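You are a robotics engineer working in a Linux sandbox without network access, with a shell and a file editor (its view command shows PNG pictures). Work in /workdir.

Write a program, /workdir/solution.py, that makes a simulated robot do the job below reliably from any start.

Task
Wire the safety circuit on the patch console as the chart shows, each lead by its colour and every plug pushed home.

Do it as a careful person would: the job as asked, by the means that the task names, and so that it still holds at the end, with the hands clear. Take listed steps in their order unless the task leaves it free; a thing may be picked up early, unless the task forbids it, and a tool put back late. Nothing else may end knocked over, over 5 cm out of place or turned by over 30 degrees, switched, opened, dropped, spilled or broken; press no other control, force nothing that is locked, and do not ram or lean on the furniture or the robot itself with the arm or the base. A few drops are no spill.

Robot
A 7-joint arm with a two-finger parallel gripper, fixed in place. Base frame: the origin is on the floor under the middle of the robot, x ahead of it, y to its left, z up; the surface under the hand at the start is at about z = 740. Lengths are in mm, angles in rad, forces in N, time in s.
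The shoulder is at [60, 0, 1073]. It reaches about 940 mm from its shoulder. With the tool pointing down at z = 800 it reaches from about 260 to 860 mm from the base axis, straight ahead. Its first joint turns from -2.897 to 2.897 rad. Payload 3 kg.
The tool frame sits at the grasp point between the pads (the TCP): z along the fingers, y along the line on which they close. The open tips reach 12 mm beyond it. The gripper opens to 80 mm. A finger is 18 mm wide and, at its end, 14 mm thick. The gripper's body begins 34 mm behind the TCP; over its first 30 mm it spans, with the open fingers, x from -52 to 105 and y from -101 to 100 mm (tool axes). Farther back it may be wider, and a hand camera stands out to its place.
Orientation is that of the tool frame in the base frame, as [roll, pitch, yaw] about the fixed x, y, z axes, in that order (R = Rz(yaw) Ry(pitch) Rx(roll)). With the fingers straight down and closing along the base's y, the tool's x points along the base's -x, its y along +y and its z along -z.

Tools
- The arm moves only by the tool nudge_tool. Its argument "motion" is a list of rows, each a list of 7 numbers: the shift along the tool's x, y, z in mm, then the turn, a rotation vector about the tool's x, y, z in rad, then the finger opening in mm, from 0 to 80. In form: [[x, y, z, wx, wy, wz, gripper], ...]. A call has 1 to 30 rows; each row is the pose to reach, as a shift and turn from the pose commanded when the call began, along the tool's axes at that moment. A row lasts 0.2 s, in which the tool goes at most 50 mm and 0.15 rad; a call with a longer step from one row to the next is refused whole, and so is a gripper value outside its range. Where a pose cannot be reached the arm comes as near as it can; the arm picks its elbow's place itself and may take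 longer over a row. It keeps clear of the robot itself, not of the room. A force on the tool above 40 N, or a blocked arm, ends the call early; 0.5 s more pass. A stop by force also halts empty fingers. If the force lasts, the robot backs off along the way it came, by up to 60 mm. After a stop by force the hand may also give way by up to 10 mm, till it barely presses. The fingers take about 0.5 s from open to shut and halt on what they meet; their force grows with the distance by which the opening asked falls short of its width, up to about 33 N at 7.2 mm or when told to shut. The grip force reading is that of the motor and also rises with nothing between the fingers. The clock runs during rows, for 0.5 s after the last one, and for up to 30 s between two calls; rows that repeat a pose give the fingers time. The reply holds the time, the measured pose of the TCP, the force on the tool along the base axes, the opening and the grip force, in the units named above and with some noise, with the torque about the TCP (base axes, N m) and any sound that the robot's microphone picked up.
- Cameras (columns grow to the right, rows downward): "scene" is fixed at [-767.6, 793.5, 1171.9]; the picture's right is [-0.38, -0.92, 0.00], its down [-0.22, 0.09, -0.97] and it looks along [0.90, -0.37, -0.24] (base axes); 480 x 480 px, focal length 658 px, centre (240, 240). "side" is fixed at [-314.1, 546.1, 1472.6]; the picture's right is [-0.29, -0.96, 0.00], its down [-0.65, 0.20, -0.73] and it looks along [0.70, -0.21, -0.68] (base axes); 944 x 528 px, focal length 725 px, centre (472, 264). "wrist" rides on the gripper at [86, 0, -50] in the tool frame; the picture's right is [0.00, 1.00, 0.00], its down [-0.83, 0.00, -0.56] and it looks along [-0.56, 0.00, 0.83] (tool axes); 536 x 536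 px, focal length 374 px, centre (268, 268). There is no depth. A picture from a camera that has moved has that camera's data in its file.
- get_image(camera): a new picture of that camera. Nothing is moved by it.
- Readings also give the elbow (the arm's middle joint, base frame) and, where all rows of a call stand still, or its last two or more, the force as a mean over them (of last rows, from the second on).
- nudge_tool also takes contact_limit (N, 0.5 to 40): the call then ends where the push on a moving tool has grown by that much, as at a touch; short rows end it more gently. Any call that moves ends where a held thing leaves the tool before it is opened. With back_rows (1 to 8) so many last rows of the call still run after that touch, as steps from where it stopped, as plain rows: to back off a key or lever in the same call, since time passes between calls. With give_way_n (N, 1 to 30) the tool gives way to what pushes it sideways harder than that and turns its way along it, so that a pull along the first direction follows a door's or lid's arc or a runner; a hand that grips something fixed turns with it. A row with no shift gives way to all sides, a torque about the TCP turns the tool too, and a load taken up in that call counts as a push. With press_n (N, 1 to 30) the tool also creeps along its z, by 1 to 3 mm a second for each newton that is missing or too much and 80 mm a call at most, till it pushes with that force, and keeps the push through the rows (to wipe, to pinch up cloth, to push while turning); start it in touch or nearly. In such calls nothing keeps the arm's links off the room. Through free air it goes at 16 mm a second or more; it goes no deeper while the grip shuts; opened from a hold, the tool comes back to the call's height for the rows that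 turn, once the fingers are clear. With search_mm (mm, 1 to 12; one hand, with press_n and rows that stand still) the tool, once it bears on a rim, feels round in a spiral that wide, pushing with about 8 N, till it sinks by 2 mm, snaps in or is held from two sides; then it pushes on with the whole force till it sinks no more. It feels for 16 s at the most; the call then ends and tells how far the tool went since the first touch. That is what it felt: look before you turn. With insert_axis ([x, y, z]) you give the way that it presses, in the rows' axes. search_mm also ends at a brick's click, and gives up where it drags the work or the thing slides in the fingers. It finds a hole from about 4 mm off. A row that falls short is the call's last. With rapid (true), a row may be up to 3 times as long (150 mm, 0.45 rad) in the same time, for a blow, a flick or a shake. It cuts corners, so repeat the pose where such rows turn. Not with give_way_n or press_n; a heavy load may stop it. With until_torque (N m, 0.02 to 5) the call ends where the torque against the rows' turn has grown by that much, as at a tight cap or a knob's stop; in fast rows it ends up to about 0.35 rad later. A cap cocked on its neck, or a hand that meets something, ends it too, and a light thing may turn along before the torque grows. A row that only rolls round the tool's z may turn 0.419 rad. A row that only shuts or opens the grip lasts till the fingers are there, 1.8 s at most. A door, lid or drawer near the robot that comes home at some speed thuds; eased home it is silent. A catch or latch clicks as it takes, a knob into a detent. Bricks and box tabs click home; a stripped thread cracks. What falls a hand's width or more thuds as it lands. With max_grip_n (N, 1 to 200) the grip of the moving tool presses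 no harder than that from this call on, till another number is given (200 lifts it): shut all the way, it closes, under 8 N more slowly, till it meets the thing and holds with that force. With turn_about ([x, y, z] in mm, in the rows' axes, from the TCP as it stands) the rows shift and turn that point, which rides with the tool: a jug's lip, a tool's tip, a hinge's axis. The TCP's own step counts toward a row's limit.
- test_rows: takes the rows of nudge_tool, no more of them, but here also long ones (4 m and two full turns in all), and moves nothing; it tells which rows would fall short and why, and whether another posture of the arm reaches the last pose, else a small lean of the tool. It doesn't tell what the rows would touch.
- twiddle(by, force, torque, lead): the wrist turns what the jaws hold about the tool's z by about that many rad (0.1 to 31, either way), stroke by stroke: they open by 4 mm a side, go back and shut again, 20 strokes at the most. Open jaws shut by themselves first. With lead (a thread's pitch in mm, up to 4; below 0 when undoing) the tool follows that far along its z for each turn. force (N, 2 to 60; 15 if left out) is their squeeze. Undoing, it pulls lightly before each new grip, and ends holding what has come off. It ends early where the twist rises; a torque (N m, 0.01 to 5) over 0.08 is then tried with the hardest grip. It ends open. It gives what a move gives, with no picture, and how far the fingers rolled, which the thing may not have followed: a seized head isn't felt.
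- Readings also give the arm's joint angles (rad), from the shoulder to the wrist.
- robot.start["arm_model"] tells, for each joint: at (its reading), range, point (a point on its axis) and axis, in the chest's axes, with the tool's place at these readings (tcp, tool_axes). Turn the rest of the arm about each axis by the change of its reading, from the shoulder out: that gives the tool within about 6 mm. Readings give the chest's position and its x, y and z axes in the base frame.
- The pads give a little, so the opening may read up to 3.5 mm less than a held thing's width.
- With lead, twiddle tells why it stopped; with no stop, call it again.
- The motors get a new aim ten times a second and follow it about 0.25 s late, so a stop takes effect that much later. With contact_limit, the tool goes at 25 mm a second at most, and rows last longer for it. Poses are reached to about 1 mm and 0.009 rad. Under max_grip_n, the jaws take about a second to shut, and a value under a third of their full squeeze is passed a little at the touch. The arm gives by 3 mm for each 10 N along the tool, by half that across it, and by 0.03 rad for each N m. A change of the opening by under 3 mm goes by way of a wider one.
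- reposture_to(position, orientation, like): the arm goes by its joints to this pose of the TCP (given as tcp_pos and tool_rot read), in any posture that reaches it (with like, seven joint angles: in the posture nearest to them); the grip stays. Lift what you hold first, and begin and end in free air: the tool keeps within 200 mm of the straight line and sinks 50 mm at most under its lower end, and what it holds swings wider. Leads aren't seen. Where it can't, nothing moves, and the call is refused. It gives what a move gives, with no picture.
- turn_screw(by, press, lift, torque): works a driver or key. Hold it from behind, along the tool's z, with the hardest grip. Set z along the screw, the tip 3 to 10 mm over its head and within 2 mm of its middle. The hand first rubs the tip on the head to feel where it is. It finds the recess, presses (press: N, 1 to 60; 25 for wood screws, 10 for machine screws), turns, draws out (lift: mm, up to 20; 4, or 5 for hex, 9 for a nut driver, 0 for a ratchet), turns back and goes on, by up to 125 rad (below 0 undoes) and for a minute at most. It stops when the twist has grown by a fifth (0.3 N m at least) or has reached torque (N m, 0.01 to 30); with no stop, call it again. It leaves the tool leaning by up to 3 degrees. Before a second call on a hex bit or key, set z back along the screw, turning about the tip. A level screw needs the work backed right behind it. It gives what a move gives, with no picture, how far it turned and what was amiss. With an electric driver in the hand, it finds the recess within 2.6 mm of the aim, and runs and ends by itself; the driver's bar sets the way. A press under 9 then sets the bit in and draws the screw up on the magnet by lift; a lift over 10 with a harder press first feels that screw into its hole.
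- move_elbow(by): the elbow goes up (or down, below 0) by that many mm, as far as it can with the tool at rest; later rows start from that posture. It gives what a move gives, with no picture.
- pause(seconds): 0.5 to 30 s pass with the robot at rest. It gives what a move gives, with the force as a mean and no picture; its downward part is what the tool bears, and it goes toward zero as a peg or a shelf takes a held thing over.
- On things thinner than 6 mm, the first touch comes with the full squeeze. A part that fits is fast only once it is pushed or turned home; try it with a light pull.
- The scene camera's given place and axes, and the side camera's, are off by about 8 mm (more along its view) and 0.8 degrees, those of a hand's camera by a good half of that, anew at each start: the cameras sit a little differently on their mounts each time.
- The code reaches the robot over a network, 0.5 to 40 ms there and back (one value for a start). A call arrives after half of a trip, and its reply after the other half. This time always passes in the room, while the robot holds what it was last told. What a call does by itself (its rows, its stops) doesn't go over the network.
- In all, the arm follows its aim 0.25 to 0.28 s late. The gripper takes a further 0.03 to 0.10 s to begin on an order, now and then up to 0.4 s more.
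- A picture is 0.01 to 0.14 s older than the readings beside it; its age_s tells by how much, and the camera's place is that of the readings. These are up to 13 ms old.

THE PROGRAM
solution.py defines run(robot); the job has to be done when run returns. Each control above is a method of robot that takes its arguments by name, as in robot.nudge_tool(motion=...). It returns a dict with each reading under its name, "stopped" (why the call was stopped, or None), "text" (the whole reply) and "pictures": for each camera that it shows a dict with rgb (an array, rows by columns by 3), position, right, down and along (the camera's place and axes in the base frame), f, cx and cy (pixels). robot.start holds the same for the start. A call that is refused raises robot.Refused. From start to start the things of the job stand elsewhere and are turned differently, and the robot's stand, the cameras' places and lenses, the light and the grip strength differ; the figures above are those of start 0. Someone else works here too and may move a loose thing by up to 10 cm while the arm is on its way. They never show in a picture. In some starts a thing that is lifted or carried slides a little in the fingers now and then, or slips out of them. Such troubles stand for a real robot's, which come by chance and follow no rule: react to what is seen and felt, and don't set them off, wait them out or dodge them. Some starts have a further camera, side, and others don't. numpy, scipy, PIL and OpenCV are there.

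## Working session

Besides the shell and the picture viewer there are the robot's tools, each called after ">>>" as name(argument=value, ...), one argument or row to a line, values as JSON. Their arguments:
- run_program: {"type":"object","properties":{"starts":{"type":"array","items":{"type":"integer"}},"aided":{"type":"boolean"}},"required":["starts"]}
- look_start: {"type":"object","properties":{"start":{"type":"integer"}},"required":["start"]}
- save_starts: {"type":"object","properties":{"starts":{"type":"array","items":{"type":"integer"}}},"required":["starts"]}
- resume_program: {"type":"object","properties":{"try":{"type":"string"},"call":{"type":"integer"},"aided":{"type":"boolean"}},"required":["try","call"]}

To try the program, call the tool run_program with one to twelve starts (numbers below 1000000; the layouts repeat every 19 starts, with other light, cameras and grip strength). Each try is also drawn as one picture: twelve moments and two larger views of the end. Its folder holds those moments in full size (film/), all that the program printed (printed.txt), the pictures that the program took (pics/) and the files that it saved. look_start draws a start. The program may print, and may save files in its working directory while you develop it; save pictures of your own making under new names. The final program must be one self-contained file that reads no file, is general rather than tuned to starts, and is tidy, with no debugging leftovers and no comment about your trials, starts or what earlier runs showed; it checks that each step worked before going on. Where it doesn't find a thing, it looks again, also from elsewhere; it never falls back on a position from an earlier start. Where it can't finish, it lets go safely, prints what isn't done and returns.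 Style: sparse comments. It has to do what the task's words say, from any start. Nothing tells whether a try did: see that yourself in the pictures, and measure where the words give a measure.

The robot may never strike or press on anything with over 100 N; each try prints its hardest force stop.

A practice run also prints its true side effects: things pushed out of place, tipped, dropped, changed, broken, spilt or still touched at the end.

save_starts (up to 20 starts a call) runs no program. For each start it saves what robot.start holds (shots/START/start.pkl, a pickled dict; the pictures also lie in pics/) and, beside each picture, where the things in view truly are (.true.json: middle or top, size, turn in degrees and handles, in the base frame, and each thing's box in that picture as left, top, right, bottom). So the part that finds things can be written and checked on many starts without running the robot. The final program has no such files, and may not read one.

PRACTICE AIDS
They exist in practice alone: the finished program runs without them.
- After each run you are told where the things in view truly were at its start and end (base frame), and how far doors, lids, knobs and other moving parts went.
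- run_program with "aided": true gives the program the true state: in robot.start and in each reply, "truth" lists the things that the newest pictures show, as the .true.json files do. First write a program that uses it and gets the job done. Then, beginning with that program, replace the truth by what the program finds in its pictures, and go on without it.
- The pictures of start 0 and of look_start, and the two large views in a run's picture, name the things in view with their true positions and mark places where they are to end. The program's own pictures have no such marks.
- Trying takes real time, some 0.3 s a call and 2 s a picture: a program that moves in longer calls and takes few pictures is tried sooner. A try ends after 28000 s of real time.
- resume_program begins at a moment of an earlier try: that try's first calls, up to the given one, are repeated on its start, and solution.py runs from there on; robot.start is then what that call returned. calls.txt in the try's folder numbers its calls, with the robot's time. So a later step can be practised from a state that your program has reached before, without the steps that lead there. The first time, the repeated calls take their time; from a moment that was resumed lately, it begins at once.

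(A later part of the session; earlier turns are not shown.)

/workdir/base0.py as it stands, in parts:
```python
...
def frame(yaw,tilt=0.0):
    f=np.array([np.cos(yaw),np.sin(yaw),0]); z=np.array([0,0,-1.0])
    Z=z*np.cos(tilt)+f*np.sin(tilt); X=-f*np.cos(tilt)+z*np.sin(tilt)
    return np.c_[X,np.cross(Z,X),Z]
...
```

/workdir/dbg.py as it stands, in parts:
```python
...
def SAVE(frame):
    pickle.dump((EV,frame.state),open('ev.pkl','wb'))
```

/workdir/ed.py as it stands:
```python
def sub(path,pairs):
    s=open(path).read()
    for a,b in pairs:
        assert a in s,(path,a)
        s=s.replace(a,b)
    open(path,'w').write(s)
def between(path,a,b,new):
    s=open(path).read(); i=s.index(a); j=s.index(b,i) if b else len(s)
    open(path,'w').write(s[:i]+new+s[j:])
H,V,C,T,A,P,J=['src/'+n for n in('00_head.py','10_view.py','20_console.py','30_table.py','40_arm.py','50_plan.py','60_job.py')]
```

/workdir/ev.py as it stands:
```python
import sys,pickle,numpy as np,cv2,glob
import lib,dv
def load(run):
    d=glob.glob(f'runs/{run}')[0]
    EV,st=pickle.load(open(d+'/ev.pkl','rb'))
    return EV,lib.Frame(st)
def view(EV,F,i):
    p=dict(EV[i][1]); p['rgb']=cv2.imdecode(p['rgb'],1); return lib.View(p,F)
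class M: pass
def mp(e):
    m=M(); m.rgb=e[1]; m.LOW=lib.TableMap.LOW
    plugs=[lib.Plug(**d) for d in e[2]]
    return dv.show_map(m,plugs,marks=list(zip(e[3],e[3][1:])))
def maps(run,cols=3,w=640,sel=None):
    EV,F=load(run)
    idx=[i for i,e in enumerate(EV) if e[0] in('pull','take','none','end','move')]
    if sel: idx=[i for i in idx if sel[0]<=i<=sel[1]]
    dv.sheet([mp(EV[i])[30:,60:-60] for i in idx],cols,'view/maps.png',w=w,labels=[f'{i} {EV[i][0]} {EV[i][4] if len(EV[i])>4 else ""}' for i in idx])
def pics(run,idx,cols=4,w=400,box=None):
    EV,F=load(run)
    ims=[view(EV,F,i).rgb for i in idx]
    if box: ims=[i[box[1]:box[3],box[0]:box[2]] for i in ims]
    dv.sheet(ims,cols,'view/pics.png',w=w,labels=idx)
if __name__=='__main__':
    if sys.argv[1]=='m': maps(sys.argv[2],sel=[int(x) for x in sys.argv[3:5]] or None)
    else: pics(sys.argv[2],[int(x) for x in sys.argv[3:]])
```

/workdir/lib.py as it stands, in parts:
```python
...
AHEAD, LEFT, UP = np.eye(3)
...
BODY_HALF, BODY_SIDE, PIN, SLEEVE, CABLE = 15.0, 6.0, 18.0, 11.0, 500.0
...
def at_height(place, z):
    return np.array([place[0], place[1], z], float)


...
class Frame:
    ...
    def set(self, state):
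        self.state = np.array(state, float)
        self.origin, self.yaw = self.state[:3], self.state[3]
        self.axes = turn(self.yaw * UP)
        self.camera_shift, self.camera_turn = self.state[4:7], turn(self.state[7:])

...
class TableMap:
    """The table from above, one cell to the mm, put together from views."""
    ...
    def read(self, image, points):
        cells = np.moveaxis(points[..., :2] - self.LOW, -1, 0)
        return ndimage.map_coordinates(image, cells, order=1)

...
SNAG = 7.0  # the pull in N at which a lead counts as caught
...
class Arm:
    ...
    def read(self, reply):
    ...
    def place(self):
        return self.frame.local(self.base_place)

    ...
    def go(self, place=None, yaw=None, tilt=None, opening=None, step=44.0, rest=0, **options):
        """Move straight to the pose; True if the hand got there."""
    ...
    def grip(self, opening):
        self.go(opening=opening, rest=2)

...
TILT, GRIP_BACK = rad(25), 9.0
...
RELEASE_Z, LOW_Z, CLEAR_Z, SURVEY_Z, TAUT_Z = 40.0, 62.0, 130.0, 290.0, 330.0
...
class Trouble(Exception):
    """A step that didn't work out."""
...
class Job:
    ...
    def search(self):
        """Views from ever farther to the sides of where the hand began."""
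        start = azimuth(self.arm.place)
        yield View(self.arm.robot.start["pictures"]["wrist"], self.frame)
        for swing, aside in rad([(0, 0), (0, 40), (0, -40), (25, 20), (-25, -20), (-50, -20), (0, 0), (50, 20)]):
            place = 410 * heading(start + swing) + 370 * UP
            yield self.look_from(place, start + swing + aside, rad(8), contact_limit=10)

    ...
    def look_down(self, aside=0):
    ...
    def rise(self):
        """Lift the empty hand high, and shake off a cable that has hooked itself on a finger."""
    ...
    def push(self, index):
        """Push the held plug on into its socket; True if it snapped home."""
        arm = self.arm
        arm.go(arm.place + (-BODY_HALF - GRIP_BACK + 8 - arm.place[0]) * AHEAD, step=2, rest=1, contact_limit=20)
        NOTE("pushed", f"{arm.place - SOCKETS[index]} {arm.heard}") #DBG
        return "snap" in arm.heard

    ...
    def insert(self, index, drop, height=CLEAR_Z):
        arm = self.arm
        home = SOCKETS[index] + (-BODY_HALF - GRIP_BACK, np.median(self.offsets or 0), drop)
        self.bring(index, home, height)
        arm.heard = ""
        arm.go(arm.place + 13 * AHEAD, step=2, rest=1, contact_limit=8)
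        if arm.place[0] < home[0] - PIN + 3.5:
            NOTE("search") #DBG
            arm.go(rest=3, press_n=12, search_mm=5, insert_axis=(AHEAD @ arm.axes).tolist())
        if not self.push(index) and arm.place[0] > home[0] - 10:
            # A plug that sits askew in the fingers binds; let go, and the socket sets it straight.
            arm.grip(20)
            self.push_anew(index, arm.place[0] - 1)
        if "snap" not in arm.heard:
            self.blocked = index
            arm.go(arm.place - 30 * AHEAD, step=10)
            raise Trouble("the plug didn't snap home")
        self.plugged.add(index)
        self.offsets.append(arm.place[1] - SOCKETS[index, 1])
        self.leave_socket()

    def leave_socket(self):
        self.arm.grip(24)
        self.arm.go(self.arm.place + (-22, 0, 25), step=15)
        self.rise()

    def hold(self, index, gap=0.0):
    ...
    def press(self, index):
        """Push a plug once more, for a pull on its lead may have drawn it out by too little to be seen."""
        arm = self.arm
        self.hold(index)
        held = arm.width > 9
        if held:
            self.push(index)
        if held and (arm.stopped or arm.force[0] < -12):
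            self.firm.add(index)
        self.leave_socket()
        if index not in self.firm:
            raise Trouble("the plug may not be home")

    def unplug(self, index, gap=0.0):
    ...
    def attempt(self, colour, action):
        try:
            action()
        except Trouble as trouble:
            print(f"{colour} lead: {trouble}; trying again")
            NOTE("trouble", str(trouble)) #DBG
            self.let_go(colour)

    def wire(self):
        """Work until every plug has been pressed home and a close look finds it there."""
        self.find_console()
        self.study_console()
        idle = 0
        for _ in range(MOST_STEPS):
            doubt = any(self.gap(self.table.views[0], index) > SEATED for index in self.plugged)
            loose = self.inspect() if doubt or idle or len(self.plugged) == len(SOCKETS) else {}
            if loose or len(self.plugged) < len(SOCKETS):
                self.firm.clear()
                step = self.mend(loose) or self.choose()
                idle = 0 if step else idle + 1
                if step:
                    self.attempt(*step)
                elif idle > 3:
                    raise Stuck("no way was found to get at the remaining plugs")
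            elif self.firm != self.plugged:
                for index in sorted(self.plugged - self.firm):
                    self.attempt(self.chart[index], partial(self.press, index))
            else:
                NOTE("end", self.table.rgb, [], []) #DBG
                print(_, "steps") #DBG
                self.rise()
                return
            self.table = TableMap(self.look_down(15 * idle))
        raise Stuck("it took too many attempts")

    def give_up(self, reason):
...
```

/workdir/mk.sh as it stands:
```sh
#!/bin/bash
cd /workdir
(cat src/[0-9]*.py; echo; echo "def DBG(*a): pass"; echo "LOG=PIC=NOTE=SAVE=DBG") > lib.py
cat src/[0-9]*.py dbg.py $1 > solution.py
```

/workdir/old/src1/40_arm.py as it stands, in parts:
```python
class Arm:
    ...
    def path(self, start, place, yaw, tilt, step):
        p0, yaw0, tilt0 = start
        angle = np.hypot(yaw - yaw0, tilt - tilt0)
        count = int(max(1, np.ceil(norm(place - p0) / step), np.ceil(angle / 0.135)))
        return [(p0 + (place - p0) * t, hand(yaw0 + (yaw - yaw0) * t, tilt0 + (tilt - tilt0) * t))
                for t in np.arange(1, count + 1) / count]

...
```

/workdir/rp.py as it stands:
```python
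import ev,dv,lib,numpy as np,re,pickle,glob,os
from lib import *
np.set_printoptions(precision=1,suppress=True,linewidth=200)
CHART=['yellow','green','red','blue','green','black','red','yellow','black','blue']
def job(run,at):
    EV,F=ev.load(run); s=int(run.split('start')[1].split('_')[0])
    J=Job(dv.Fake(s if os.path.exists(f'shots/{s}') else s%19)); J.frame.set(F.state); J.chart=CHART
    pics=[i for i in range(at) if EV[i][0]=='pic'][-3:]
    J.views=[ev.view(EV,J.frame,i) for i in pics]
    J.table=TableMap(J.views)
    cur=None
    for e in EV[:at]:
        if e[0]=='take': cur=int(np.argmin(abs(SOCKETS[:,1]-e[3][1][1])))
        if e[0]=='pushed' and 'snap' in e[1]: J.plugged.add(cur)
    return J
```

```bash
cd /workdir && for s in 315 322; do echo == $s; grep -a -n "stopped" runs/024_start$s/log.txt | grep -a -v "changed by as much" | cut -c1-420; n=$(grep -a -n "stopped" runs/024_start$s/log.txt | grep -a -v "changed by as much" | head -1 | cut -d: -f1); sed -n "$((n-9)),$((n+5))p" runs/024_start$s/log.txt | cut -c1-200; done
```

```text
== 315
347:  . go t=604.7 [-30.5 118.6  50.3] y=1 t=23.5 e=[13.2 -1.  -3.4] 1.8 F=[-7.1  0.1  0. ] w=11.0 q=[-1.69 -0.8   2.35  2.24  1.57  0.21 -0.64] ['the tool went since the first touch: [13.1, -0.7, -3.2]', 'stopped in row 4: it sank and bears again, or is held from two sides; the commanded pose is now the measured one']
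550:  . go t=1022.9 [-138.7  260.2   20.7] y=62 t=24.7 e=[0.1 0.2 1.5] 0.2 F=[ 0.3 -0.3  0.5] w=10.9 q=[ 0.44  0.62  0.24  2.44 -0.18 -0.29 -0.29] ['stopped in row 2: the force on the tool passed its limit at 40 N (the readings are from after the stop); the commanded pose is now the measured one']
  . go t=588.3 [-111.2  121.4  127.5] y=-0 t=-0.4 e=[-0.2  2.2 -2.5] 0.5 F=[ 0.6  0.6 -0.2] w=11.0 q=[-1.33 -0.52  1.91  2.44  0.81  0.7  -0.06] 
  pic 101
  . go t=591.6 [-50.7 119.9  97.1] y=0 t=24.6 e=[ 0.3  0.7 -1.6] 0.5 F=[ 0.1 -0.4 -0.6] w=11.0 q=[-1.64 -0.61  2.33  2.37  1.35  0.11 -0.48] 
  . go t=593.8 [-50.8 119.7  56.6] y=0 t=24.6 e=[ 0.2  0.5 -0.1] 0.1 F=[-0.3  0.5  0.1] w=11.0 q=[-1.7  -0.73  2.41  2.28  1.64  0.12 -0.71] 
  pic 102
  . go t=594.8 [-48.2 119.3  53.5] y=0 t=25.3 e=[-0.2  0.1 -0.2] 0.3 F=[ 1.  -0.1 -0.6] w=11.0 q=[-1.68 -0.76  2.38  2.27  1.7   0.14 -0.75] 
  pic 103
  . go t=596.4 [-43.7 119.6  53.7] y=0 t=25.3 e=[-8.5  0.3  0.2] 0.1 F=[-1.8 -0.6  0.7] w=11.0 q=[-1.68 -0.77  2.38  2.26  1.69  0.15 -0.73] ["stopped in row 5: the force on the tool changed by as muc
NOTE 104 search
  . go t=604.7 [-30.5 118.6  50.3] y=1 t=23.5 e=[13.2 -1.  -3.4] 1.8 F=[-7.1  0.1  0. ] w=11.0 q=[-1.69 -0.8   2.35  2.24  1.57  0.21 -0.64] ['the tool went since the first touch: [13.1, -0.7, -3.2]',
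  . go t=606.7 [-26.5 119.1  50.9] y=0 t=23.0 e=[-10.5   0.5   0.6] 0.6 F=[ 0.6 -0.2 -0.5] w=11.0 q=[-1.69 -0.81  2.34  2.23  1.54  0.23 -0.61] ['heard: snap', "stopped in row 7: the force on the tool
NOTE 105 pushed [-26.54  -0.88   8.87] heard: snap
  . go t=607.8 [-26.2 119.8  50.6] y=0 t=23.7 e=[ 0.3  0.7 -0.3] 0.8 F=[-0.  -0.1  0.2] w=23.9 q=[-1.69 -0.81  2.35  2.23  1.57  0.22 -0.63] 
  . go t=609.0 [-48.6 119.7  75.9] y=0 t=23.7 e=[-0.4 -0.1  0.3] 0.2 F=[-0.5 -0.1  0. ] w=23.9 q=[-1.6  -0.72  2.29  2.32  1.51  0.2  -0.58] 
  . go t=616.5 [-48.5 119.7 248.8] y=1 t=0.1 e=[ 0.1  0.  -1.2] 0.4 F=[ 0.2 -0.6 -1.5] w=23.9 q=[-1.24 -0.57  1.59  2.21  0.68  1.03 -0.04] 
== 322
430:  . go t=784.0 [-24.9 120.   50.5] y=-0 t=25.4 e=[15.2  0.4 -0.7] 0.9 F=[-5.8  0.3 -2. ] w=11.3 q=[ 0.88  0.59 -0.58  2.26 -1.25 -0.12  1.73] ['the tool went since the first touch: [14.8, 0.4, -0.9]', 'heard: snap', 'stopped in row 4: it sank and bears again, or is held from two sides; the commanded pose is now the measured one']
638:  . go t=1150.1 [-197.9 -119.8   13.5] y=86 t=7.9 e=[ 0.5  0.1 -0.9] 0.2 F=[-0.5 -0.1  0.1] w=16.2 q=[ 0.3   0.33 -0.16  2.74  1.31  0.19 -2.67] ['stopped in row 5: the force on the tool passed its limit at 40 N (the readings are from after the stop); the commanded pose is now the measured one']
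796:  . go t=1499.6 [-29.8 167.9  50.5] y=0 t=22.3 e=[12.2 -0.2 -1.3] 2.8 F=[-7.4 -0.7  0.4] w=11.1 q=[ 0.98  0.58 -0.46  2.33 -0.25 -0.04  0.88] ['the tool went since the first touch: [12.0, -0.2, -1.5]', 'stopped in row 4: it sank and bears again, or is held from two sides; the commanded pose is now the measured one']
  . go t=774.3 [-48.4 119.5  55.7] y=-0 t=25.0 e=[ 2.6 -0.3 -0.3] 0.1 F=[-0.4 -0.2 -0.6] w=11.3 q=[ 1.    0.58 -0.69  2.29 -1.41 -0.16  1.91] 
  pic 121
  . go t=775.3 [-48.5 119.3  53.5] y=-0 t=25.0 e=[-0.5 -0.5  0.5] 0.1 F=[ 1.1 -0.5 -0.5] w=11.3 q=[ 1.02  0.6  -0.71  2.29 -1.41 -0.18  1.92] 
  . go t=776.2 [-49.  120.4  53.6] y=-0 t=25.0 e=[-1.   0.6  0.6] 0.1 F=[-0.8  0.8 -0.3] w=11.3 q=[ 1.02  0.6  -0.71  2.29 -1.41 -0.18  1.92] 
  . go t=777.1 [-48.6 119.2  51.9] y=-0 t=25.0 e=[-0.6 -0.6 -1.1] 0.1 F=[ 1.2  1.1 -1. ] w=11.3 q=[ 1.04  0.62 -0.73  2.28 -1.41 -0.2   1.93] 
  . go t=778.0 [-47.6 119.6  53. ] y=-0 t=25.0 e=[ 0.4 -0.2  0. ] 0.0 F=[-0.5  0.4 -0.6] w=11.3 q=[ 1.02  0.61 -0.72  2.28 -1.41 -0.19  1.93] 
  pic 122
  . go t=780.0 [-40.1 119.6  51.2] y=-0 t=24.8 e=[-5.5  0.  -1.8] 0.2 F=[-0.   0.9 -1.8] w=11.3 q=[ 0.95  0.59 -0.65  2.29 -1.28 -0.16  1.78] ["stopped in row 7: the force on the tool changed by as mu
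NOTE 123 search
  . go t=784.0 [-24.9 120.   50.5] y=-0 t=25.4 e=[15.2  0.4 -0.7] 0.9 F=[-5.8  0.3 -2. ] w=11.3 q=[ 0.88  0.59 -0.58  2.26 -1.25 -0.12  1.73] ['the tool went since the first touch: [14.8, 0.4, -0.9]',
  . go t=785.8 [-24.9 119.8  50.7] y=0 t=25.1 e=[-8.9 -0.2  0.2] 0.5 F=[-0.   1.1 -0.2] w=11.3 q=[ 0.9   0.59 -0.59  2.28 -1.16 -0.14  1.63] ["stopped in row 6: the force on the tool changed by as muc
NOTE 124 pushed [-24.9   -0.17   8.73] heard: snap
  . go t=787.1 [-24.9 119.8  50.7] y=0 t=25.1 e=[0. 0. 0.] 0.1 F=[-0.   0.1  0. ] w=24.3 q=[ 0.89  0.59 -0.59  2.28 -1.16 -0.14  1.63] 
  . go t=788.2 [-45.4 120.5  73.9] y=0 t=25.1 e=[ 1.5  0.7 -1.8] 0.1 F=[1.4 0.6 0.5] w=24.3 q=[ 0.94  0.49 -0.62  2.36 -1.17 -0.1   1.63] 
  . go t=795.8 [-44.1 121.7 249.6] y=0 t=0.2 e=[ 1.3  1.2 -0.4] 0.3 F=[-1.1 -0.5  0.3] w=24.3 q=[ 0.25  0.04  0.2   2.24 -0.01  0.85  0.45] 
```

```bash
cd /workdir && sed -n "532,560p" runs/024_start315/log.txt | cut -c1-220; echo; sed -n "620,650p" runs/024_start322/log.txt | cut -c1-220; grep -a -n "trouble" runs/024_start3{22,13,05}/log.txt
```

```text
  . go t=1006.5 [-114.1  221.4  289. ] y=0 t=-20.1 e=[-2.1  1.4 -1. ] 0.2 F=[-0.   0.4  0.9] w=80.1 q=[0.22 0.15 0.4  1.97 0.15 1.33 0.57] 
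  pic 157
  . go t=1008.5 [-112.8    2.7  289.2] y=0 t=-20.1 e=[-0.8  2.7 -0.8] 0.1 F=[ 0.3  0.3 -0.6] w=80.1 q=[ 0.02 -0.12  0.2   2.27  0.1   1.33  0.17] 
  pic 158
  . go t=1010.5 [-110.  -219.4  288.8] y=0 t=-20.1 e=[ 2.   0.6 -1.2] 0.1 F=[1.1 0.2 0.1] w=80.1 q=[-0.19 -0.11 -0.04  2.26 -0.09  1.33 -0.2 ] 
  pic 159
order [('green', np.float64(-741.0), set())]
ready green [(29, [-124.0, 220.0], 1.0), (8, [-136.0, 271.0], 0.99)]
NOTE 160 take green
  . go t=1014.6 [-138.5  266.   130.9] y=61 t=5.1 e=[0.2 3.8 0.9] 0.2 F=[-0.8  0.1  0. ] w=80.1 q=[ 0.35  0.28  0.39  2.34 -0.18  0.46 -0.19] 
  pic 161
NOTE 162 refined [-0.56 -1.43  0.  ] 0.2 0.85
grip Grip(place=array([-139.23,  260.7 ,   17.  ]), yaw=np.float64(1.0771167563927435), tilt=np.float64(0.4363323129985824), opening=np.float64(27.20982923367603), cost=np.float64(8.651861797269854))
  . go t=1016.6 [-148.9  242.4   62.1] y=62 t=24.8 e=[0.3 0.1 0.1] 0.4 F=[0.3 0.  0.4] w=27.3 q=[ 0.31  0.47  0.33  2.54 -0.23 -0.24 -0.26] 
  . go t=1018.0 [-143.4  254.9   32.1] y=62 t=24.8 e=[-0.9  0.3  0.1] 0.2 F=[ 0.2  0.  -0.7] w=27.3 q=[ 0.42  0.58  0.25  2.47 -0.19 -0.29 -0.28] 
  . go t=1018.9 [-142.6  254.3   32.2] y=62 t=24.8 e=[-0.1 -0.3  0.2] 0.3 F=[ 0.3 -0.2  0.1] w=27.3 q=[ 0.41  0.58  0.25  2.47 -0.19 -0.29 -0.28] 
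  . go t=1020.4 [-140.1  258.4   19.7] y=62 t=24.7 e=[-0.2 -1.1 -0.3] 0.2 F=[-0.4  0.3  0.3] w=27.3 q=[ 0.44  0.62  0.23  2.44 -0.18 -0.3  -0.29] 
  . go t=1022.0 [-138.8  260.    19.2] y=62 t=24.7 e=[ 0.4 -0.7  2.2] 0.3 F=[-0.3 -0.2  1.4] w=27.3 q=[ 0.44  0.62  0.23  2.44 -0.18 -0.3  -0.29] ["stopped in row 5: the force on the tool changed by as much as was asked;
  . go t=1022.9 [-138.7  260.2   20.7] y=62 t=24.7 e=[0.1 0.2 1.5] 0.2 F=[ 0.3 -0.3  0.5] w=10.9 q=[ 0.44  0.62  0.24  2.44 -0.18 -0.29 -0.29] ['stopped in row 2: the force on the tool passed its limit at 40 N (the readi
  pic 163
  . go t=1025.3 [-148.1  242.2   61.4] y=62 t=25.0 e=[-0.3 -1.  -0.6] 0.4 F=[-0.5 -0.1 -1.4] w=11.0 q=[ 0.34  0.47  0.31  2.54 -0.23 -0.25 -0.26] 
  pic 164
  . go t=1028.6 [-147.5  243.   129.9] y=62 t=0.0 e=[ 0.6  0.8 -0.1] 0.1 F=[-0.3 -0.5  0. ] w=11.0 q=[ 0.36  0.25  0.37  2.36 -0.17  0.56 -0.2 ] 
  . go t=1032.5 [-111.3  167.6  130.6] y=0 t=0.4 e=[-0.3  0.5  0.6] 0.4 F=[ 0.  -0.7  0.4] w=11.0 q=[ 0.39  0.19  0.18  2.43 -0.08  0.52  0.64] 
  pic 165
  . go t=1035.8 [-50.5 166.6 102.8] y=-0 t=24.8 e=[ 0.5 -0.5  1.1] 0.3 F=[ 0.5 -0.3  1. ] w=11.0 q=[ 0.84  0.38 -0.4   2.37 -0.97  0.08  1.46] 
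  . go t=1038.0 [-49.  165.2  61.3] y=-0 t=25.1 e=[ 2.  -1.9  1.6] 0.3 F=[0.4 0.1 0.4] w=11.0 q=[ 0.96  0.53 -0.53  2.31 -1.07 -0.05  1.62] 
  pic 166
  . go t=1039.0 [-49.1 168.4  56.5] y=-0 t=25.1 e=[-1.1  1.3 -0.2] 0.2 F=[-0.5 -0.6 -0.1] w=11.0 q=[ 0.97  0.55 -0.54  2.3  -1.07 -0.06  1.63] 

  pic 177
  . reposture t=1134.3 [-112.5    0.1  290.6] y=0 t=-20.1 e=[-0.4  0.5  0.9] 0.0 F=[ 0.1  0.4 -1.3] w=80.1 q=[ 0.18 -0.12  0.03  2.27  0.08  1.33  0.18] 
  . go t=1136.1 [-110.8  220.   289.3] y=0 t=-20.1 e=[ 1.2 -0.  -0.7] 0.3 F=[-0.6 -0.3  0.2] w=80.1 q=[0.38 0.14 0.23 1.97 0.17 1.33 0.55] 
  pic 178
order [('green', np.float64(-784.0), set()), ('yellow', np.float64(219.0), set())]
ready green [(0, [-177.0, -324.0], 1.0)]
laying 25 [Plug(colour='green', place=array([-145.,  200.,    6.]), yaw=np.float64(1.5707963267948966), score=1.0), Plug(colour='green', place=array([-205.,  116.,    6.]), yaw=np.float64(1.5707963267948966), score=1.0)]
pinch Pinch(grip=Grip(place=array([-199.13, -121.22,   14.44]), yaw=np.float64(1.506211319545213), tilt=np.float64(0.13962634015954636), opening=np.float64(16.0), cost=np.float64(23.929995727539062)), length=np.float64(2
NOTE 179 move green
  . go t=1142.7 [-174.2 -123.7  129.2] y=86 t=5.0 e=[-0.  -0.9 -0.8] 0.1 F=[-0.3 -0.4  1.1] w=80.1 q=[ 0.24 -0.16 -0.33  2.89  0.1   0.4  -1.68] 
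  pic 180
  . go t=1143.8 [-203.4 -119.4  130.7] y=86 t=5.0 e=[0.7 1.  0.7] 0.2 F=[ 0.6 -0.3  0.1] w=80.1 q=[ 0.21 -0.25 -0.31  2.98  0.04  0.4  -1.63] 
  pic 181
NOTE 182 spotted [0.73 1.27 8.  ] 0.70
  . go t=1145.0 [-199.1 -125.7   62.6] y=86 t=8.1 e=[-0.3  0.9  0.6] 0.1 F=[0.1 0.1 0. ] w=16.2 q=[ 0.45  0.1  -0.39  2.87  0.85  0.24 -2.29] 
  . go t=1146.3 [-198.8 -122.1   28.8] y=86 t=7.9 e=[-0.3 -0.1 -0.6] 0.3 F=[-0.   0.1 -0.3] w=16.2 q=[ 0.37  0.26 -0.25  2.78  1.2   0.21 -2.57] 
  . go t=1147.2 [-198.  -122.7   28.6] y=86 t=7.9 e=[ 0.5 -0.7 -0.8] 0.2 F=[ 0.4 -0.1  0.1] w=16.2 q=[ 0.37  0.27 -0.25  2.78  1.2   0.22 -2.57] 
  . go t=1148.6 [-198.8 -119.4   18.3] y=86 t=7.9 e=[-0.4  1.   0.9] 0.2 F=[-0.2 -0.4  0. ] w=16.2 q=[ 0.31  0.31 -0.17  2.76  1.28  0.2  -2.63] 
  . go t=1150.1 [-197.9 -119.8   13.5] y=86 t=7.9 e=[ 0.5  0.1 -0.9] 0.2 F=[-0.5 -0.1  0.1] w=16.2 q=[ 0.3   0.33 -0.16  2.74  1.31  0.19 -2.67] ['stopped in row 5: the force on the tool passed its limit at 40 N (the rea
  . go t=1151.5 [-197.9 -119.8   13.5] y=86 t=7.9 e=[ 0. -0.  0.] 0.2 F=[-0.1 -0.   0.1] w=2.6 q=[ 0.3   0.33 -0.16  2.74  1.31  0.19 -2.67] 
  . go t=1154.0 [-201.4 -126.8   61.8] y=86 t=7.9 e=[-2.6 -0.2 -0.2] 0.2 F=[ 0.  -0.6 -0.5] w=2.6 q=[ 0.39  0.1  -0.34  2.88  0.84  0.23 -2.28] 
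  pic 183
  . go t=1157.3 [-198.4 -119.2  130. ] y=86 t=0.1 e=[0.  0.7 0. ] 0.3 F=[ 0.4  0.3 -0.4] w=2.6 q=[ 0.2  -0.23 -0.29  2.96 -0.15  0.41 -1.44] 
  . go t=1168.5 [-196.2 -117.2  397.2] y=86 t=-0.2 e=[2.2 2.7 1.2] 0.2 F=[ 0.4  0.  -0.2] w=2.6 q=[ 0.19 -0.76 -0.18  2.57 -0.13  1.33 -1.41] 
  . go t=1176.3 [-187.5   64.2  395.6] y=43 t=-0.1 e=[-0.8  0.2 -0.4] 0.4 F=[ 0.2  0.  -0.9] w=2.6 q=[ 0.18 -0.6   0.25  2.46  0.14  1.27 -0.42] 
  . go t=1184.2 [-175.4  246.   393.9] y=0 t=0.2 e=[-0.4 -2.  -2.1] 0.5 F=[ 0.9 -0.6  0.1] w=2.6 q=[ 0.09 -0.26  0.64  2.13  0.16  1.22  0.66] 
  pic 184
  . go t=1186.8 [-176.1  249.4  346. ] y=-0 t=-0.1 e=[-1.1  1.4  0. ] 0.3 F=[ 0.1 -0.5  0.3] w=2.6 q=[ 0.1  -0.21  0.66  2.22  0.15  1.09  0.68] 
  . go t=1205.5 [-178.1  -87.3   37.2] y=-0 t=0.1 e=[-3.1  0.7 -2.8] 0.2 F=[-0.4 -0.   0.5] w=2.7 q=[-0.14  0.23  0.1   2.84 -0.38  0.07  0.33] 
  . go t=1206.9 [-178.2  -87.3   37.3] y=-0 t=0.1 e=[-0.1 -0.   0.1] 0.2 F=[0.2 0.3 0. ] w=16.9 q=[-0.14  0.23  0.1   2.84 -0.38  0.07  0.33] 
  . go t=1208.8 [-176.7  -84.3   71.6] y=-0 t=0.1 e=[ 1.6  3.  -0.4] 0.1 F=[0.8 0.2 0.2] w=16.9 q=[-0.29  0.09  0.31  2.88 -0.16  0.18  0.18] 
runs/024_start322/log.txt:354:NOTE 102 trouble the plug isn't square in the fingers
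runs/024_start322/log.txt:856:NOTE 246 trouble the plug is covered
runs/024_start322/log.txt:887:NOTE 255 trouble the lead is caught
runs/024_start322/log.txt:905:NOTE 263 trouble the cable is too near the console
runs/024_start322/log.txt:938:NOTE 272 trouble the lead is caught
runs/024_start322/log.txt:1147:NOTE 309 trouble the plug may not be home
runs/024_start313/log.txt:518:NOTE 155 trouble the lead is caught
runs/024_start313/log.txt:739:NOTE 202 trouble the plug may not be home
runs/024_start305/log.txt:31:NOTE 13 trouble the cable is too near the console
runs/024_start305/log.txt:379:NOTE 118 trouble the plug has slipped out
```

```bash
cd /workdir && sed -n "1136,1147p" runs/024_start322/log.txt | cut -c1-160; echo; sed -n "729,739p" runs/024_start313/log.txt | cut -c1-160; echo; sed -n "362,381p" runs/024_start305/log.txt | cut -c1-160
```

```text
  . go t=2000.5 [ -35.4 -216.    79.3] y=-0 t=25.1 e=[0.2 0.1 1.3] 0.3 F=[-0.2 -0.8  0.8] w=24.0 q=[-2.82 -0.61  2.33  2.38 -1.31 -0.58  1.1 ] 
  . go t=2001.7 [ -31.3 -217.6   68.4] y=-0 t=25.1 e=[-0.3 -1.5  0.4] 0.3 F=[-0.6 -0.5  0.6] w=24.0 q=[-2.85 -0.64  2.37  2.37 -1.26 -0.58  1.07] 
  . go t=2002.6 [ -30.9 -215.5   68.4] y=-0 t=24.7 e=[0.1 0.6 0.4] 0.3 F=[ 0.2  0.6 -0.1] w=24.0 q=[-2.85 -0.63  2.37  2.36 -1.28 -0.56  1.08] 
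  . go t=2004.9 [ -24.6 -217.6   55.8] y=-0 t=24.9 e=[ 0.8 -1.5 -0.2] 0.5 F=[0.1 0.9 0.6] w=24.0 q=[-2.85 -0.69  2.38  2.34 -1.22 -0.58  1.05] 
  . go t=2006.4 [ -24.4 -214.1   53.4] y=-0 t=24.9 e=[-0.4  2.   0.4] 0.4 F=[ 0.5 -0.3  0.4] w=24.0 q=[-2.84 -0.69  2.38  2.35 -1.21 -0.58  1.05] 
  . go t=2007.6 [ -25.  -215.4   53.8] y=-1 t=24.5 e=[-0.6 -1.3  0.4] 0.7 F=[ 1.7 -4.5  0. ] w=11.1 q=[-2.85 -0.68  2.39  2.34 -1.23 -0.57  1.07] 
  . go t=2008.5 [ -25.  -215.4   53.8] y=-1 t=24.4 e=[-9. -0.  0.] 0.3 F=[-2.3 -3.5  0.7] w=11.1 q=[-2.85 -0.68  2.39  2.34 -1.24 -0.57  1.08] ['out of reach, a
NOTE 308 pushed [-25.02   0.63  11.83] heard: snap
  . go t=2010.0 [ -22.9 -212.8   54.9] y=-0 t=24.5 e=[2.1 2.6 1.1] 0.2 F=[ 0.1  0.  -0.1] w=24.2 q=[-2.85 -0.68  2.39  2.33 -1.25 -0.57  1.09] 
  . go t=2011.2 [ -44.1 -210.6   81.1] y=-0 t=24.6 e=[0.8 2.2 1.2] 0.1 F=[ 0.5  0.5 -0.2] w=24.2 q=[-2.81 -0.58  2.33  2.42 -1.3  -0.55  1.09] 
  . go t=2014.3 [ -45.7 -208.7  140.6] y=-0 t=16.1 e=[  -1.6    1.9 -109.4] 16.1 F=[ 0.2 -0.2 -0.2] w=24.2 q=[-2.82 -0.49  2.37  2.1  -2.27 -0.57  2.08] ['out o
NOTE 309 trouble the plug may not be home

  . go t=1321.1 [ -29.8 -121.8   69.3] y=0 t=24.8 e=[ 1.2 -1.3  1.3] 0.2 F=[0.6 0.6 0.4] w=24.2 q=[ 0.35  0.6   0.21  2.19 -0.09 -0.05 -0.2 ] 
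  . go t=1322.0 [ -31.5 -121.    68.3] y=0 t=24.8 e=[-0.5 -0.4  0.3] 0.3 F=[ 0.2  0.1 -0.8] w=24.2 q=[ 0.35  0.6   0.21  2.2  -0.09 -0.06 -0.2 ] 
  . go t=1323.5 [ -25.3 -119.6   56. ] y=0 t=24.8 e=[ 0.1  1.  -0. ] 0.1 F=[-0.5  0.1  0.3] w=24.2 q=[ 0.37  0.64  0.19  2.16 -0.09 -0.07 -0.2 ] 
  . go t=1325.1 [ -22.7 -119.9   52.8] y=0 t=24.8 e=[ 1.3  0.7 -0.2] 0.1 F=[0.4 0.6 0.1] w=24.2 q=[ 0.37  0.65  0.19  2.15 -0.09 -0.07 -0.2 ] 
  . go t=1326.4 [ -21.9 -119.9   53. ] y=0 t=24.8 e=[ 0.8 -0.   0.2] 0.2 F=[ 0.  -0.8  0.6] w=11.5 q=[ 0.38  0.65  0.19  2.15 -0.09 -0.07 -0.19] 
  . go t=1327.8 [ -21.7 -120.    53.2] y=-0 t=24.3 e=[-5.7 -0.1  0.2] 0.5 F=[-10.6  -2.7   0.7] w=11.5 q=[ 0.38  0.65  0.18  2.14 -0.09 -0.05 -0.19] 
NOTE 201 pushed [-21.74  -0.01  11.19] heard: snap
  . go t=1329.5 [ -21.7 -120.    53.3] y=-0 t=24.3 e=[0.  0.  0.1] 0.1 F=[-0.1 -0.3 -0.1] w=24.2 q=[ 0.38  0.65  0.18  2.15 -0.09 -0.05 -0.19] 
  . go t=1330.7 [ -39.3 -120.2   77.1] y=-0 t=25.0 e=[ 4.4 -0.2 -1.2] 0.7 F=[ 0.1 -0.5  0.2] w=24.2 q=[ 0.35  0.56  0.21  2.23 -0.09 -0.07 -0.19] 
  . go t=1338.1 [ -40.2 -121.6  252.4] y=-0 t=0.6 e=[-0.8 -1.4  2.4] 0.6 F=[ 0.4  0.1 -1. ] w=24.2 q=[ 0.36  0.27  0.24  1.93 -0.07  0.94 -0.15] 
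NOTE 202 trouble the plug may not be home

  pic 111
NOTE 112 refined [0.07 2.78 0.  ] 0.9 0.88
grip Grip(place=array([-186.24, -324.8 ,   17.  ]), yaw=np.float64(-1.3870397175988622), tilt=np.float64(0.4363323129985824), opening=np.float64(24.0), cost=np.
  . go t=651.7 [-190.6 -303.8   61.4] y=-79 t=25.1 e=[-0.6  0.4 -0.6] 0.3 F=[-0.1 -0.6  0.3] w=24.3 q=[ 1.19  0.69 -0.74  2.31  0.26  0.13  0.95] 
  . go t=653.0 [-188.2 -318.9   32.1] y=-80 t=25.0 e=[-0.7 -1.   0.1] 0.3 F=[-0.3  0.  -0.4] w=24.3 q=[ 1.08  0.76 -0.66  2.25  0.28  0.09  0.94] 
  . go t=653.9 [-187.1 -317.9   32.3] y=-80 t=25.0 e=[ 0.4 -0.   0.3] 0.2 F=[ 1.  -0.1 -0.1] w=24.3 q=[ 1.09  0.76 -0.66  2.24  0.28  0.1   0.94] 
  . go t=655.4 [-186.7 -322.6   19.6] y=-80 t=25.0 e=[-0.2  0.8 -0.4] 0.2 F=[ 0.6  0.4 -0.7] w=24.3 q=[ 1.05  0.79 -0.63  2.22  0.28  0.08  0.93] 
  . go t=657.0 [-186.1 -324.6   17.5] y=-80 t=25.0 e=[0.1 0.2 0.5] 0.2 F=[-0.5 -0.2 -0.6] w=24.3 q=[ 1.04  0.8  -0.62  2.22  0.28  0.07  0.93] 
  . go t=658.3 [-186.1 -324.6   17.5] y=-80 t=25.0 e=[-0. -0.  0.] 0.2 F=[-0.2 -0.   0.1] w=11.4 q=[ 1.04  0.8  -0.62  2.22  0.28  0.07  0.93] 
  pic 113
  . go t=660.8 [-190.7 -304.3   62.1] y=-80 t=25.0 e=[-0.8 -0.1  0.1] 0.2 F=[-1.   0.6 -0.4] w=11.4 q=[ 1.19  0.69 -0.74  2.3   0.26  0.14  0.95] 
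  pic 114
  . go t=664.1 [-190.1 -304.3  124.2] y=-80 t=2.1 e=[ 0.6 -0.1 -5.8] 2.2 F=[-1.3  0.   0.3] w=0.0 q=[ 0.91  0.42 -0.58  2.18  0.34  0.61  0.7 ] ['heard: thud', 
  . go t=664.9 [-189.7 -304.1  129.8] y=-80 t=-0.1 e=[ 1.1  0.2 -0.2] 0.4 F=[-0.4 -0.4 -0.6] w=0.0 q=[ 0.88  0.41 -0.56  2.17  0.36  0.65  0.66] 
  pic 115
  pic 116
  pic 117
NOTE 118 trouble the plug has slipped out
  . go t=666.0 [-190.4 -304.3  129.7] y=-80 t=0.1 e=[-0.8 -0.2 -0.1] 0.3 F=[0.1 0.4 0.1] w=11.8 q=[ 0.89  0.41 -0.57  2.17  0.35  0.65  0.67] 
  . go t=671.4 [-191.6 -305.5  250.4] y=-80 t=0.1 e=[-1.1 -1.3  0.4] 0.2 F=[0.2 0.6 0.2] w=11.8 q=[ 0.95  0.16 -0.66  2.12  0.12  0.9   0.83] 
```

```bash
cd /workdir && python - <<'EOF'
import re,glob,numpy as np
for f in sorted(glob.glob('runs/024_start*/log.txt')):
    L=open(f,errors='ignore').read().split('\n')
    last=max(i for i,l in enumerate(L) if l.startswith('NOTE') and (' take ' in l))
    k=next(i for i in range(last,len(L)) if L[i].startswith('seated'))
    qs=[np.array(re.search(r'q=\[([^\]]*)\]',l).group(1).split(),float) for l in L[k:] if ' q=[' in l]
    qs=np.array(qs)
    allq=np.array([np.array(re.search(r'q=\[([^\]]*)\]',l).group(1).split(),float) for l in L if ' q=[' in l])
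    print(f[9:17],'press max|q|',abs(qs).max(0).round(1),'hooked',sum('hooked' in l for l in L[k:]),sum('hooked' in l for l in L),'oor',sum('out of reach' in l for l in L[k:]),sum('out of reach' in l for l in L),'repost',sum('reposture' in l for l in L))
EOF
sed -n "1147,1165p" runs/024_start322/log.txt | cut -c1-220
```

```text
start304 press max|q| [1.7 0.6 1.2 2.7 2.  1.3 1.9] hooked 0 0 oor 0 0 repost 8
start305 press max|q| [1.2 0.8 0.4 2.2 0.6 1.6 0.9] hooked 0 0 oor 0 0 repost 2
start306 press max|q| [1.4 0.9 0.4 2.2 0.6 1.6 0.8] hooked 0 0 oor 0 0 repost 1
start307 press max|q| [2.9 0.7 2.9 2.8 2.3 1.3 2.1] hooked 0 0 oor 7 7 repost 4
start308 press max|q| [1.9 0.9 0.6 2.4 0.4 1.5 0.6] hooked 0 0 oor 0 0 repost 0
start309 press max|q| [1.3 0.8 0.4 2.2 0.5 1.6 0.8] hooked 0 0 oor 0 0 repost 3
start310 press max|q| [1.5 0.8 0.5 2.4 0.7 1.5 1. ] hooked 0 0 oor 0 1 repost 6
start313 press max|q| [1.3 0.7 0.5 2.4 0.7 1.5 0.9] hooked 0 0 oor 0 0 repost 2
start315 press max|q| [2.9 0.7 2.9 2.8 2.3 1.4 2.1] hooked 0 0 oor 6 6 repost 7
start316 press max|q| [1.7 0.6 1.2 2.7 2.  1.3 1.9] hooked 0 0 oor 0 0 repost 9
start318 press max|q| [2.  0.6 1.1 2.7 2.  1.4 2. ] hooked 0 0 oor 0 0 repost 3
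start322 press max|q| [2.9 0.7 2.8 2.8 2.3 1.3 2.1] hooked 0 0 oor 8 8 repost 11
NOTE 309 trouble the plug may not be home
  . go t=2015.0 [ -45.6 -208.8  141.9] y=-0 t=16.2 e=[   0.1   -0.1 -108.1] 16.2 F=[-0.2 -0.1 -1. ] w=24.2 q=[-2.81 -0.48  2.37  2.1  -2.27 -0.58  2.08] ['out of reach, approached as far as the arm can: row 1 (row 1: joi
  . go t=2016.2 [ -46.5 -209.1  141.8] y=-0 t=16.2 e=[  65.5   10.9 -148.2] 36.2 F=[ 0.4 -0.4  0.6] w=80.3 q=[-2.81 -0.48  2.36  2.1  -2.27 -0.57  2.08] ['out of reach, approached as far as the arm can: row 1 (row 1: joi
  . reposture t=2021.4 [ -46.1 -209.8  199.2] y=-11 t=-0.0 e=[ 0.4 -0.7 57.4] 0.0 F=[-0.4 -0.4  0.7] w=80.3 q=[-0.64  0.02  0.42  2.42 -0.02  0.7  -0.01] 
  . go t=2022.8 [-111.3 -219.1  286.8] y=0 t=-19.9 e=[ 0.7  0.9 -3.2] 0.1 F=[-0.3  0.5  0.5] w=80.3 q=[-0.64 -0.12  0.39  2.28 -0.04  1.32 -0.24] 
  pic 310
  . go t=2024.5 [-114.1   -1.5  289.1] y=0 t=-20.0 e=[-2.1 -1.5 -0.9] 0.2 F=[-0.1 -0.6 -0.8] w=80.3 q=[-0.39 -0.15  0.59  2.28  0.15  1.34  0.12] 
  pic 311
  . reposture t=2026.5 [-111.9   -0.5  290.1] y=0 t=-20.0 e=[ 0.7 -0.1  0.4] 0.0 F=[-0.1 -0.9  1. ] w=80.3 q=[ 0.17 -0.12  0.04  2.28  0.08  1.33  0.18] 
  . go t=2028.4 [-113.3  219.5  289. ] y=0 t=-20.0 e=[-1.3 -0.5 -1. ] 0.0 F=[0.3 0.5 1.3] w=80.3 q=[0.37 0.14 0.24 1.98 0.17 1.32 0.55] 
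  pic 312
  . go t=2031.1 [-28.8 123.7 177.8] y=0 t=-19.9 e=[ 1.2  3.7 -2.2] 0.1 F=[ 1.1  0.8 -0.1] w=80.3 q=[0.26 0.36 0.14 1.96 0.09 1.15 0.35] 
  pic 313
  . go t=2033.3 [ -30.1 -120.4  180.4] y=0 t=-20.0 e=[-0.1 -0.4  0.4] 0.1 F=[-0.6 -0.5 -0.4] w=80.3 q=[ 0.01  0.23 -0.04  2.14  0.    1.12 -0.03] 
  pic 314
seated {0: np.float64(1.0), 1: np.float64(0.5), 2: np.float64(0.5), 3: np.float64(0.5), 4: np.float64(0.5), 5: np.float64(-0.5), 6: np.float64(0.5), 7: np.float64(0.0), 8: np.float64(-1.0), 9: np.float64(0.5)}
  . go t=2035.7 [ -70.2 -217.5  152.2] y=0 t=25.1 e=[-1.  -1.4  2.2] 0.2 F=[-0.4  0.5  0.2] w=23.7 q=[-0.2   0.08  0.12  2.62  1.25  0.03 -1.33] 
  . go t=2036.8 [ -36.  -214.8   79.1] y=0 t=25.1 e=[-0.4  1.3  1.1] 0.2 F=[-0.1 -0.3 -0.2] w=23.7 q=[-0.18  0.39  0.11  2.32  1.93 -0.01 -2.02] 
  . go t=2037.9 [ -30.2 -217.4   67.7] y=0 t=25.1 e=[ 0.8 -1.3 -0.3] 0.1 F=[-0.6 -0.2  0.2] w=23.7 q=[-0.15  0.43  0.08  2.28  1.97  0.01 -2.06] 
```

```bash
cd /workdir && cat > /tmp/e2.py <<'EOF'
import sys; sys.path.insert(0,'/workdir')
from ed import *
sub(J,[('''        self.leave_socket()

    def leave_socket(self):
        self.arm.grip(24)
        self.arm.go(self.arm.place + (-22, 0, 25), step=15)
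        self.rise()
''','''        self.leave_socket()
        self.rise()

    def leave_socket(self):
        self.arm.grip(24)
        self.arm.go(self.arm.place + (-22, 0, 25), step=15)
'''),
('''        if held and (arm.stopped or arm.force[0] < -12):
            self.firm.add(index)
        self.leave_socket()
        if index not in self.firm:
            raise Trouble("the plug may not be home")
''','''        home = held and (arm.stopped or arm.force[0] < -12)
        self.leave_socket()
        arm.go(at_height(arm.place, CLEAR_Z), contact_limit=SNAG)
        if arm.stopped:
            self.firm.clear()
        if arm.stopped or not home:
            raise Trouble("the plug may not be home")
        self.firm.add(index)
'''),
('''        arm.go(arm.place + (-BODY_HALF - GRIP_BACK + 8 - arm.place[0]) * AHEAD, step=2, rest=1, contact_limit=20)
''','''        rest = max(0, -BODY_HALF - GRIP_BACK - arm.place[0])
        arm.go(arm.place + (rest + 8) * AHEAD, step=2, rest=1, contact_limit=20)
'''.replace('rest = max','short = max').replace('(rest + 8)','(short + 8)')),
('''                    self.attempt(self.chart[index], partial(self.press, index))
''','''                    self.attempt(self.chart[index], partial(self.press, index))
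                self.rise()
''')])
EOF
python /tmp/e2.py && ./mk.sh && cat > pre.py <<'EOF'
import sys,subprocess,re
run=sys.argv[1]
L=open(f'runs/{run}/log.txt',errors='ignore').read().split('\n')
last=max(i for i,l in enumerate(L) if l.startswith('NOTE') and ' take ' in l)
k=next(i for i in range(last,len(L)) if L[i].startswith('seated'))
at=int([l for l in L[:k] if l.startswith('  pic')][-1].split()[1])
t=re.findall(r' t=(\d+\.\d) \[','\n'.join(L[:k]))[-1]
import ev,pickle,numpy as np
EV,F=ev.load(run); model=pickle.load(open('shots/0/start.pkl','rb'))['arm_model']
model={k:np.array(v).tolist() for k,v in model.items()}
from rp import CHART
calls=[l.split() for l in open(f'runs/{run}/calls.txt') if l[0].isdigit()]
print('call',next(c[0] for c in calls if c[1]==t))
open('res.py','w').write(f'''
def run(robot):
    robot.start["arm_model"]={model}
    job=Job(robot); job.frame.set({F.state.tolist()}); job.chart={CHART}; job.plugged=set(range(10)); job.offsets=[0.0]
    job.find_console=lambda:None
    def study(): job.table=TableMap(job.look_down())
    job.study_console=study
    try: job.wire()
    except (Stuck,robot.Refused) as r: job.give_up(r)
    finally: SAVE(job.frame)
''')
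subprocess.run(['./mk.sh','res.py'])
EOF
python pre.py 024_start307
```

```text
call 455
```

>>> resume_program(
  try="024_start307",
  call=455,
)

```text
start 307: the program ran to its end; ended at 1132 s after 138 calls; force stops 0; side effects: none; picture: runs/025_start307/film.png
truly, at the start (base frame, mm): red lead middle [507.0, -89.0, 743.0]; red plug middle [458.0, 37.0, 746.0], turned 130.0 degrees; red plug middle [494.0, 59.0, 746.0], turned 117.0 degrees; yellow lead middle [315.0, 359.0, 743.0]; yellow plug middle [337.0, 214.0, 746.0], turned 121.0 degrees; yellow plug middle [377.0, 227.0, 746.0], turned 129.0 degrees; green lead middle [346.0, -179.0, 743.0]; green plug middle [356.0, -34.0, 746.0], turned 73.0 degrees; green plug middle [397.0, -43.0, 746.0], turned 66.0 degrees; black lead middle [532.0, 351.0, 743.0]; black plug middle [517.0, 214.0, 746.0], turned 67.0 degrees; black plug middle [558.0, 204.0, 746.0], turned 78.0 degrees; blue lead middle [408.0, 228.0, 743.0]; blue plug middle [355.0, 90.0, 746.0], turned 75.0 degrees; blue plug middle [397.0, 86.0, 746.0], turned 86.0 degrees
truly, at the end (base frame, mm): red lead middle [452.0, 126.0, 760.0]; red plug middle [569.0, 33.0, 782.0], turned 132.0 degrees; red plug middle [570.0, 225.0, 782.0], turned 91.0 degrees; yellow lead middle [474.0, 148.0, 770.0]; yellow plug middle [569.0, -15.0, 782.0], turned 69.0 degrees; yellow plug middle [570.0, 321.0, 782.0], turned -88.0 degrees; green lead middle [433.0, 184.0, 759.0]; green plug middle [570.0, 273.0, 782.0], turned -95.0 degrees; green plug middle [569.0, 129.0, 782.0], turned 98.0 degrees; black lead middle [443.0, 14.0, 757.0]; black plug middle [569.0, -63.0, 782.0], turned -12.0 degrees; black plug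 middle [570.0, 81.0, 782.0], turned 99.0 degrees; blue lead middle [471.0, 35.0, 764.0]; blue plug middle [569.0, -112.0, 782.0], turned -80.0 degrees; blue plug middle [570.0, 177.0, 782.0], turned -71.0 degrees; wiring chart middle [809.0, 89.0, 908.0], turned -92.0 degrees
1 steps
```

```bash
cd /workdir && grep -a -B1 "pushed" runs/025_start307/log.txt | grep -a " go " | cut -c1-170; grep -a -c "out of reach" runs/025_start307/log.txt; tail -12 runs/025_start307/log.txt | cut -c1-200
```

```text
  . go t=968.2 [-24.2 216.2  53.3] y=0 t=24.7 e=[-8.2  0.   0.2] 0.5 F=[-0.8  0.8 -1.1] w=11.0 q=[ 0.63  0.57 -0.12  2.13 -1.13  0.17  1.63] ["stopped in row 6: the force
  . go t=983.7 [-23.8 167.8  52.5] y=0 t=24.5 e=[-7.8  0.2  0.3] 0.5 F=[-0.7  0.8  0.6] w=11.0 q=[ 0.58  0.54 -0.18  2.19 -1.27  0.09  1.7 ] ["stopped in row 6: the force
  . go t=998.4 [-23.4 119.9  54.2] y=0 t=24.6 e=[-7.9 -0.1  0.2] 0.4 F=[-18.   -1.    2.7] w=10.7 q=[ 0.53  0.52 -0.23  2.23 -1.45  0.03  1.8 ] 
  . go t=1013.2 [-22.5  72.1  53.6] y=0 t=24.6 e=[-7.8 -0.1  0.3] 0.8 F=[-17.6  -1.    3.4] w=10.8 q=[ 0.34  0.5  -0.14  2.24 -1.69  0.03  1.92] 
  . go t=1028.4 [-24.9  23.7  54.4] y=-0 t=24.8 e=[-8.9 -0.   0.2] 0.3 F=[ 0.2 -0.1 -0.5] w=10.9 q=[-0.06  0.48  0.17  2.27 -1.89  0.11  1.94] ["stopped in row 6: the for
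  . go t=1044.8 [-24.4 -24.2  52.9] y=-0 t=24.5 e=[-8.4  0.5  0.5] 0.5 F=[ 0.1 -0.3  0.8] w=10.8 q=[-0.34  0.5   0.34  2.29 -1.96  0.14  1.86] ["stopped in row 6: the for
  . go t=1059.7 [-25.3 -72.2  52.4] y=-0 t=24.6 e=[-9.3  0.1  0.2] 0.5 F=[ 1.1  0.2 -0.2] w=11.2 q=[-0.56  0.52  0.45  2.3  -2.03  0.14  1.8 ] ["stopped in row 5: the for
  . go t=1074.3 [ -25.9 -120.3   52.6] y=-0 t=24.5 e=[-9.9  0.1  0.1] 0.1 F=[-0.9 -0.3  0.1] w=11.0 q=[-0.65  0.53  0.42  2.29 -2.08  0.09  1.75] ["stopped in row 4: the 
  . go t=1089.6 [ -24.1 -167.9   53.1] y=0 t=24.5 e=[-8.1 -0.3  0.2] 0.6 F=[-0.3  0.1  0.2] w=11.1 q=[-0.75  0.55  0.41  2.26 -2.07  0.04  1.63] ["stopped in row 6: the f
  . go t=1104.6 [ -25.1 -216.6   53.5] y=0 t=24.4 e=[-9.1  0.   0.3] 0.5 F=[-0.3  0.2  0. ] w=11.3 q=[-0.33  0.49 -0.06  2.49 -0.66 -0.3   0.3 ] ["stopped in row 6: the f
0
  . go t=1118.1 [-108.9   -2.   290.8] y=0 t=-20.1 e=[ 3.1 -2.   0.8] 0.1 F=[ 0.6  0.2 -0.3] w=80.0 q=[-1.87  0.22  2.12  2.26 -0.09  1.33  0.33] 
  pic 16
  . reposture t=1122.3 [-112.2    0.2  290.2] y=0 t=-19.9 e=[-1.1  0.8 -0.1] 0.0 F=[-0.3  0.2 -0.7] w=80.0 q=[ 0.16 -0.12  0.06  2.27  0.08  1.33  0.18] 
  . go t=1124.1 [-112.9  219.8  291.9] y=0 t=-19.9 e=[-0.9 -0.2  1.9] 0.3 F=[-0.4 -0.6 -0.1] w=80.0 q=[0.35 0.14 0.26 1.97 0.16 1.33 0.55] 
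  pic 17
  . go t=1126.0 [-32.1 121.7 179. ] y=0 t=-20.0 e=[-2.1  1.7 -1. ] 0.1 F=[-0.3  0.3  0.2] w=80.0 q=[0.24 0.35 0.16 1.97 0.09 1.15 0.35] 
  pic 18
  . go t=1128.2 [ -28.  -121.6  180.7] y=0 t=-19.9 e=[ 2.  -1.6  0.7] 0.1 F=[-0.1 -0.2  0.3] w=80.0 q=[-0.01  0.24 -0.02  2.13 -0.01  1.13 -0.03] 
  pic 19
seated {0: np.float64(1.0), 1: np.float64(0.5), 2: np.float64(0.0), 3: np.float64(0.5), 4: np.float64(0.5), 5: np.float64(-0.5), 6: np.float64(1.0), 7: np.float64(0.5), 8: np.float64(-0.5), 9: np.floa
NOTE 20 end
  . go t=1131.7 [ -27.8 -121.3  250.8] y=0 t=-19.9 e=[0.2 0.3 0.8] 0.1 F=[-0.1  0.4  0. ] w=80.0 q=[-0.01  0.13 -0.02  2.07 -0.01  1.29 -0.03] 
```

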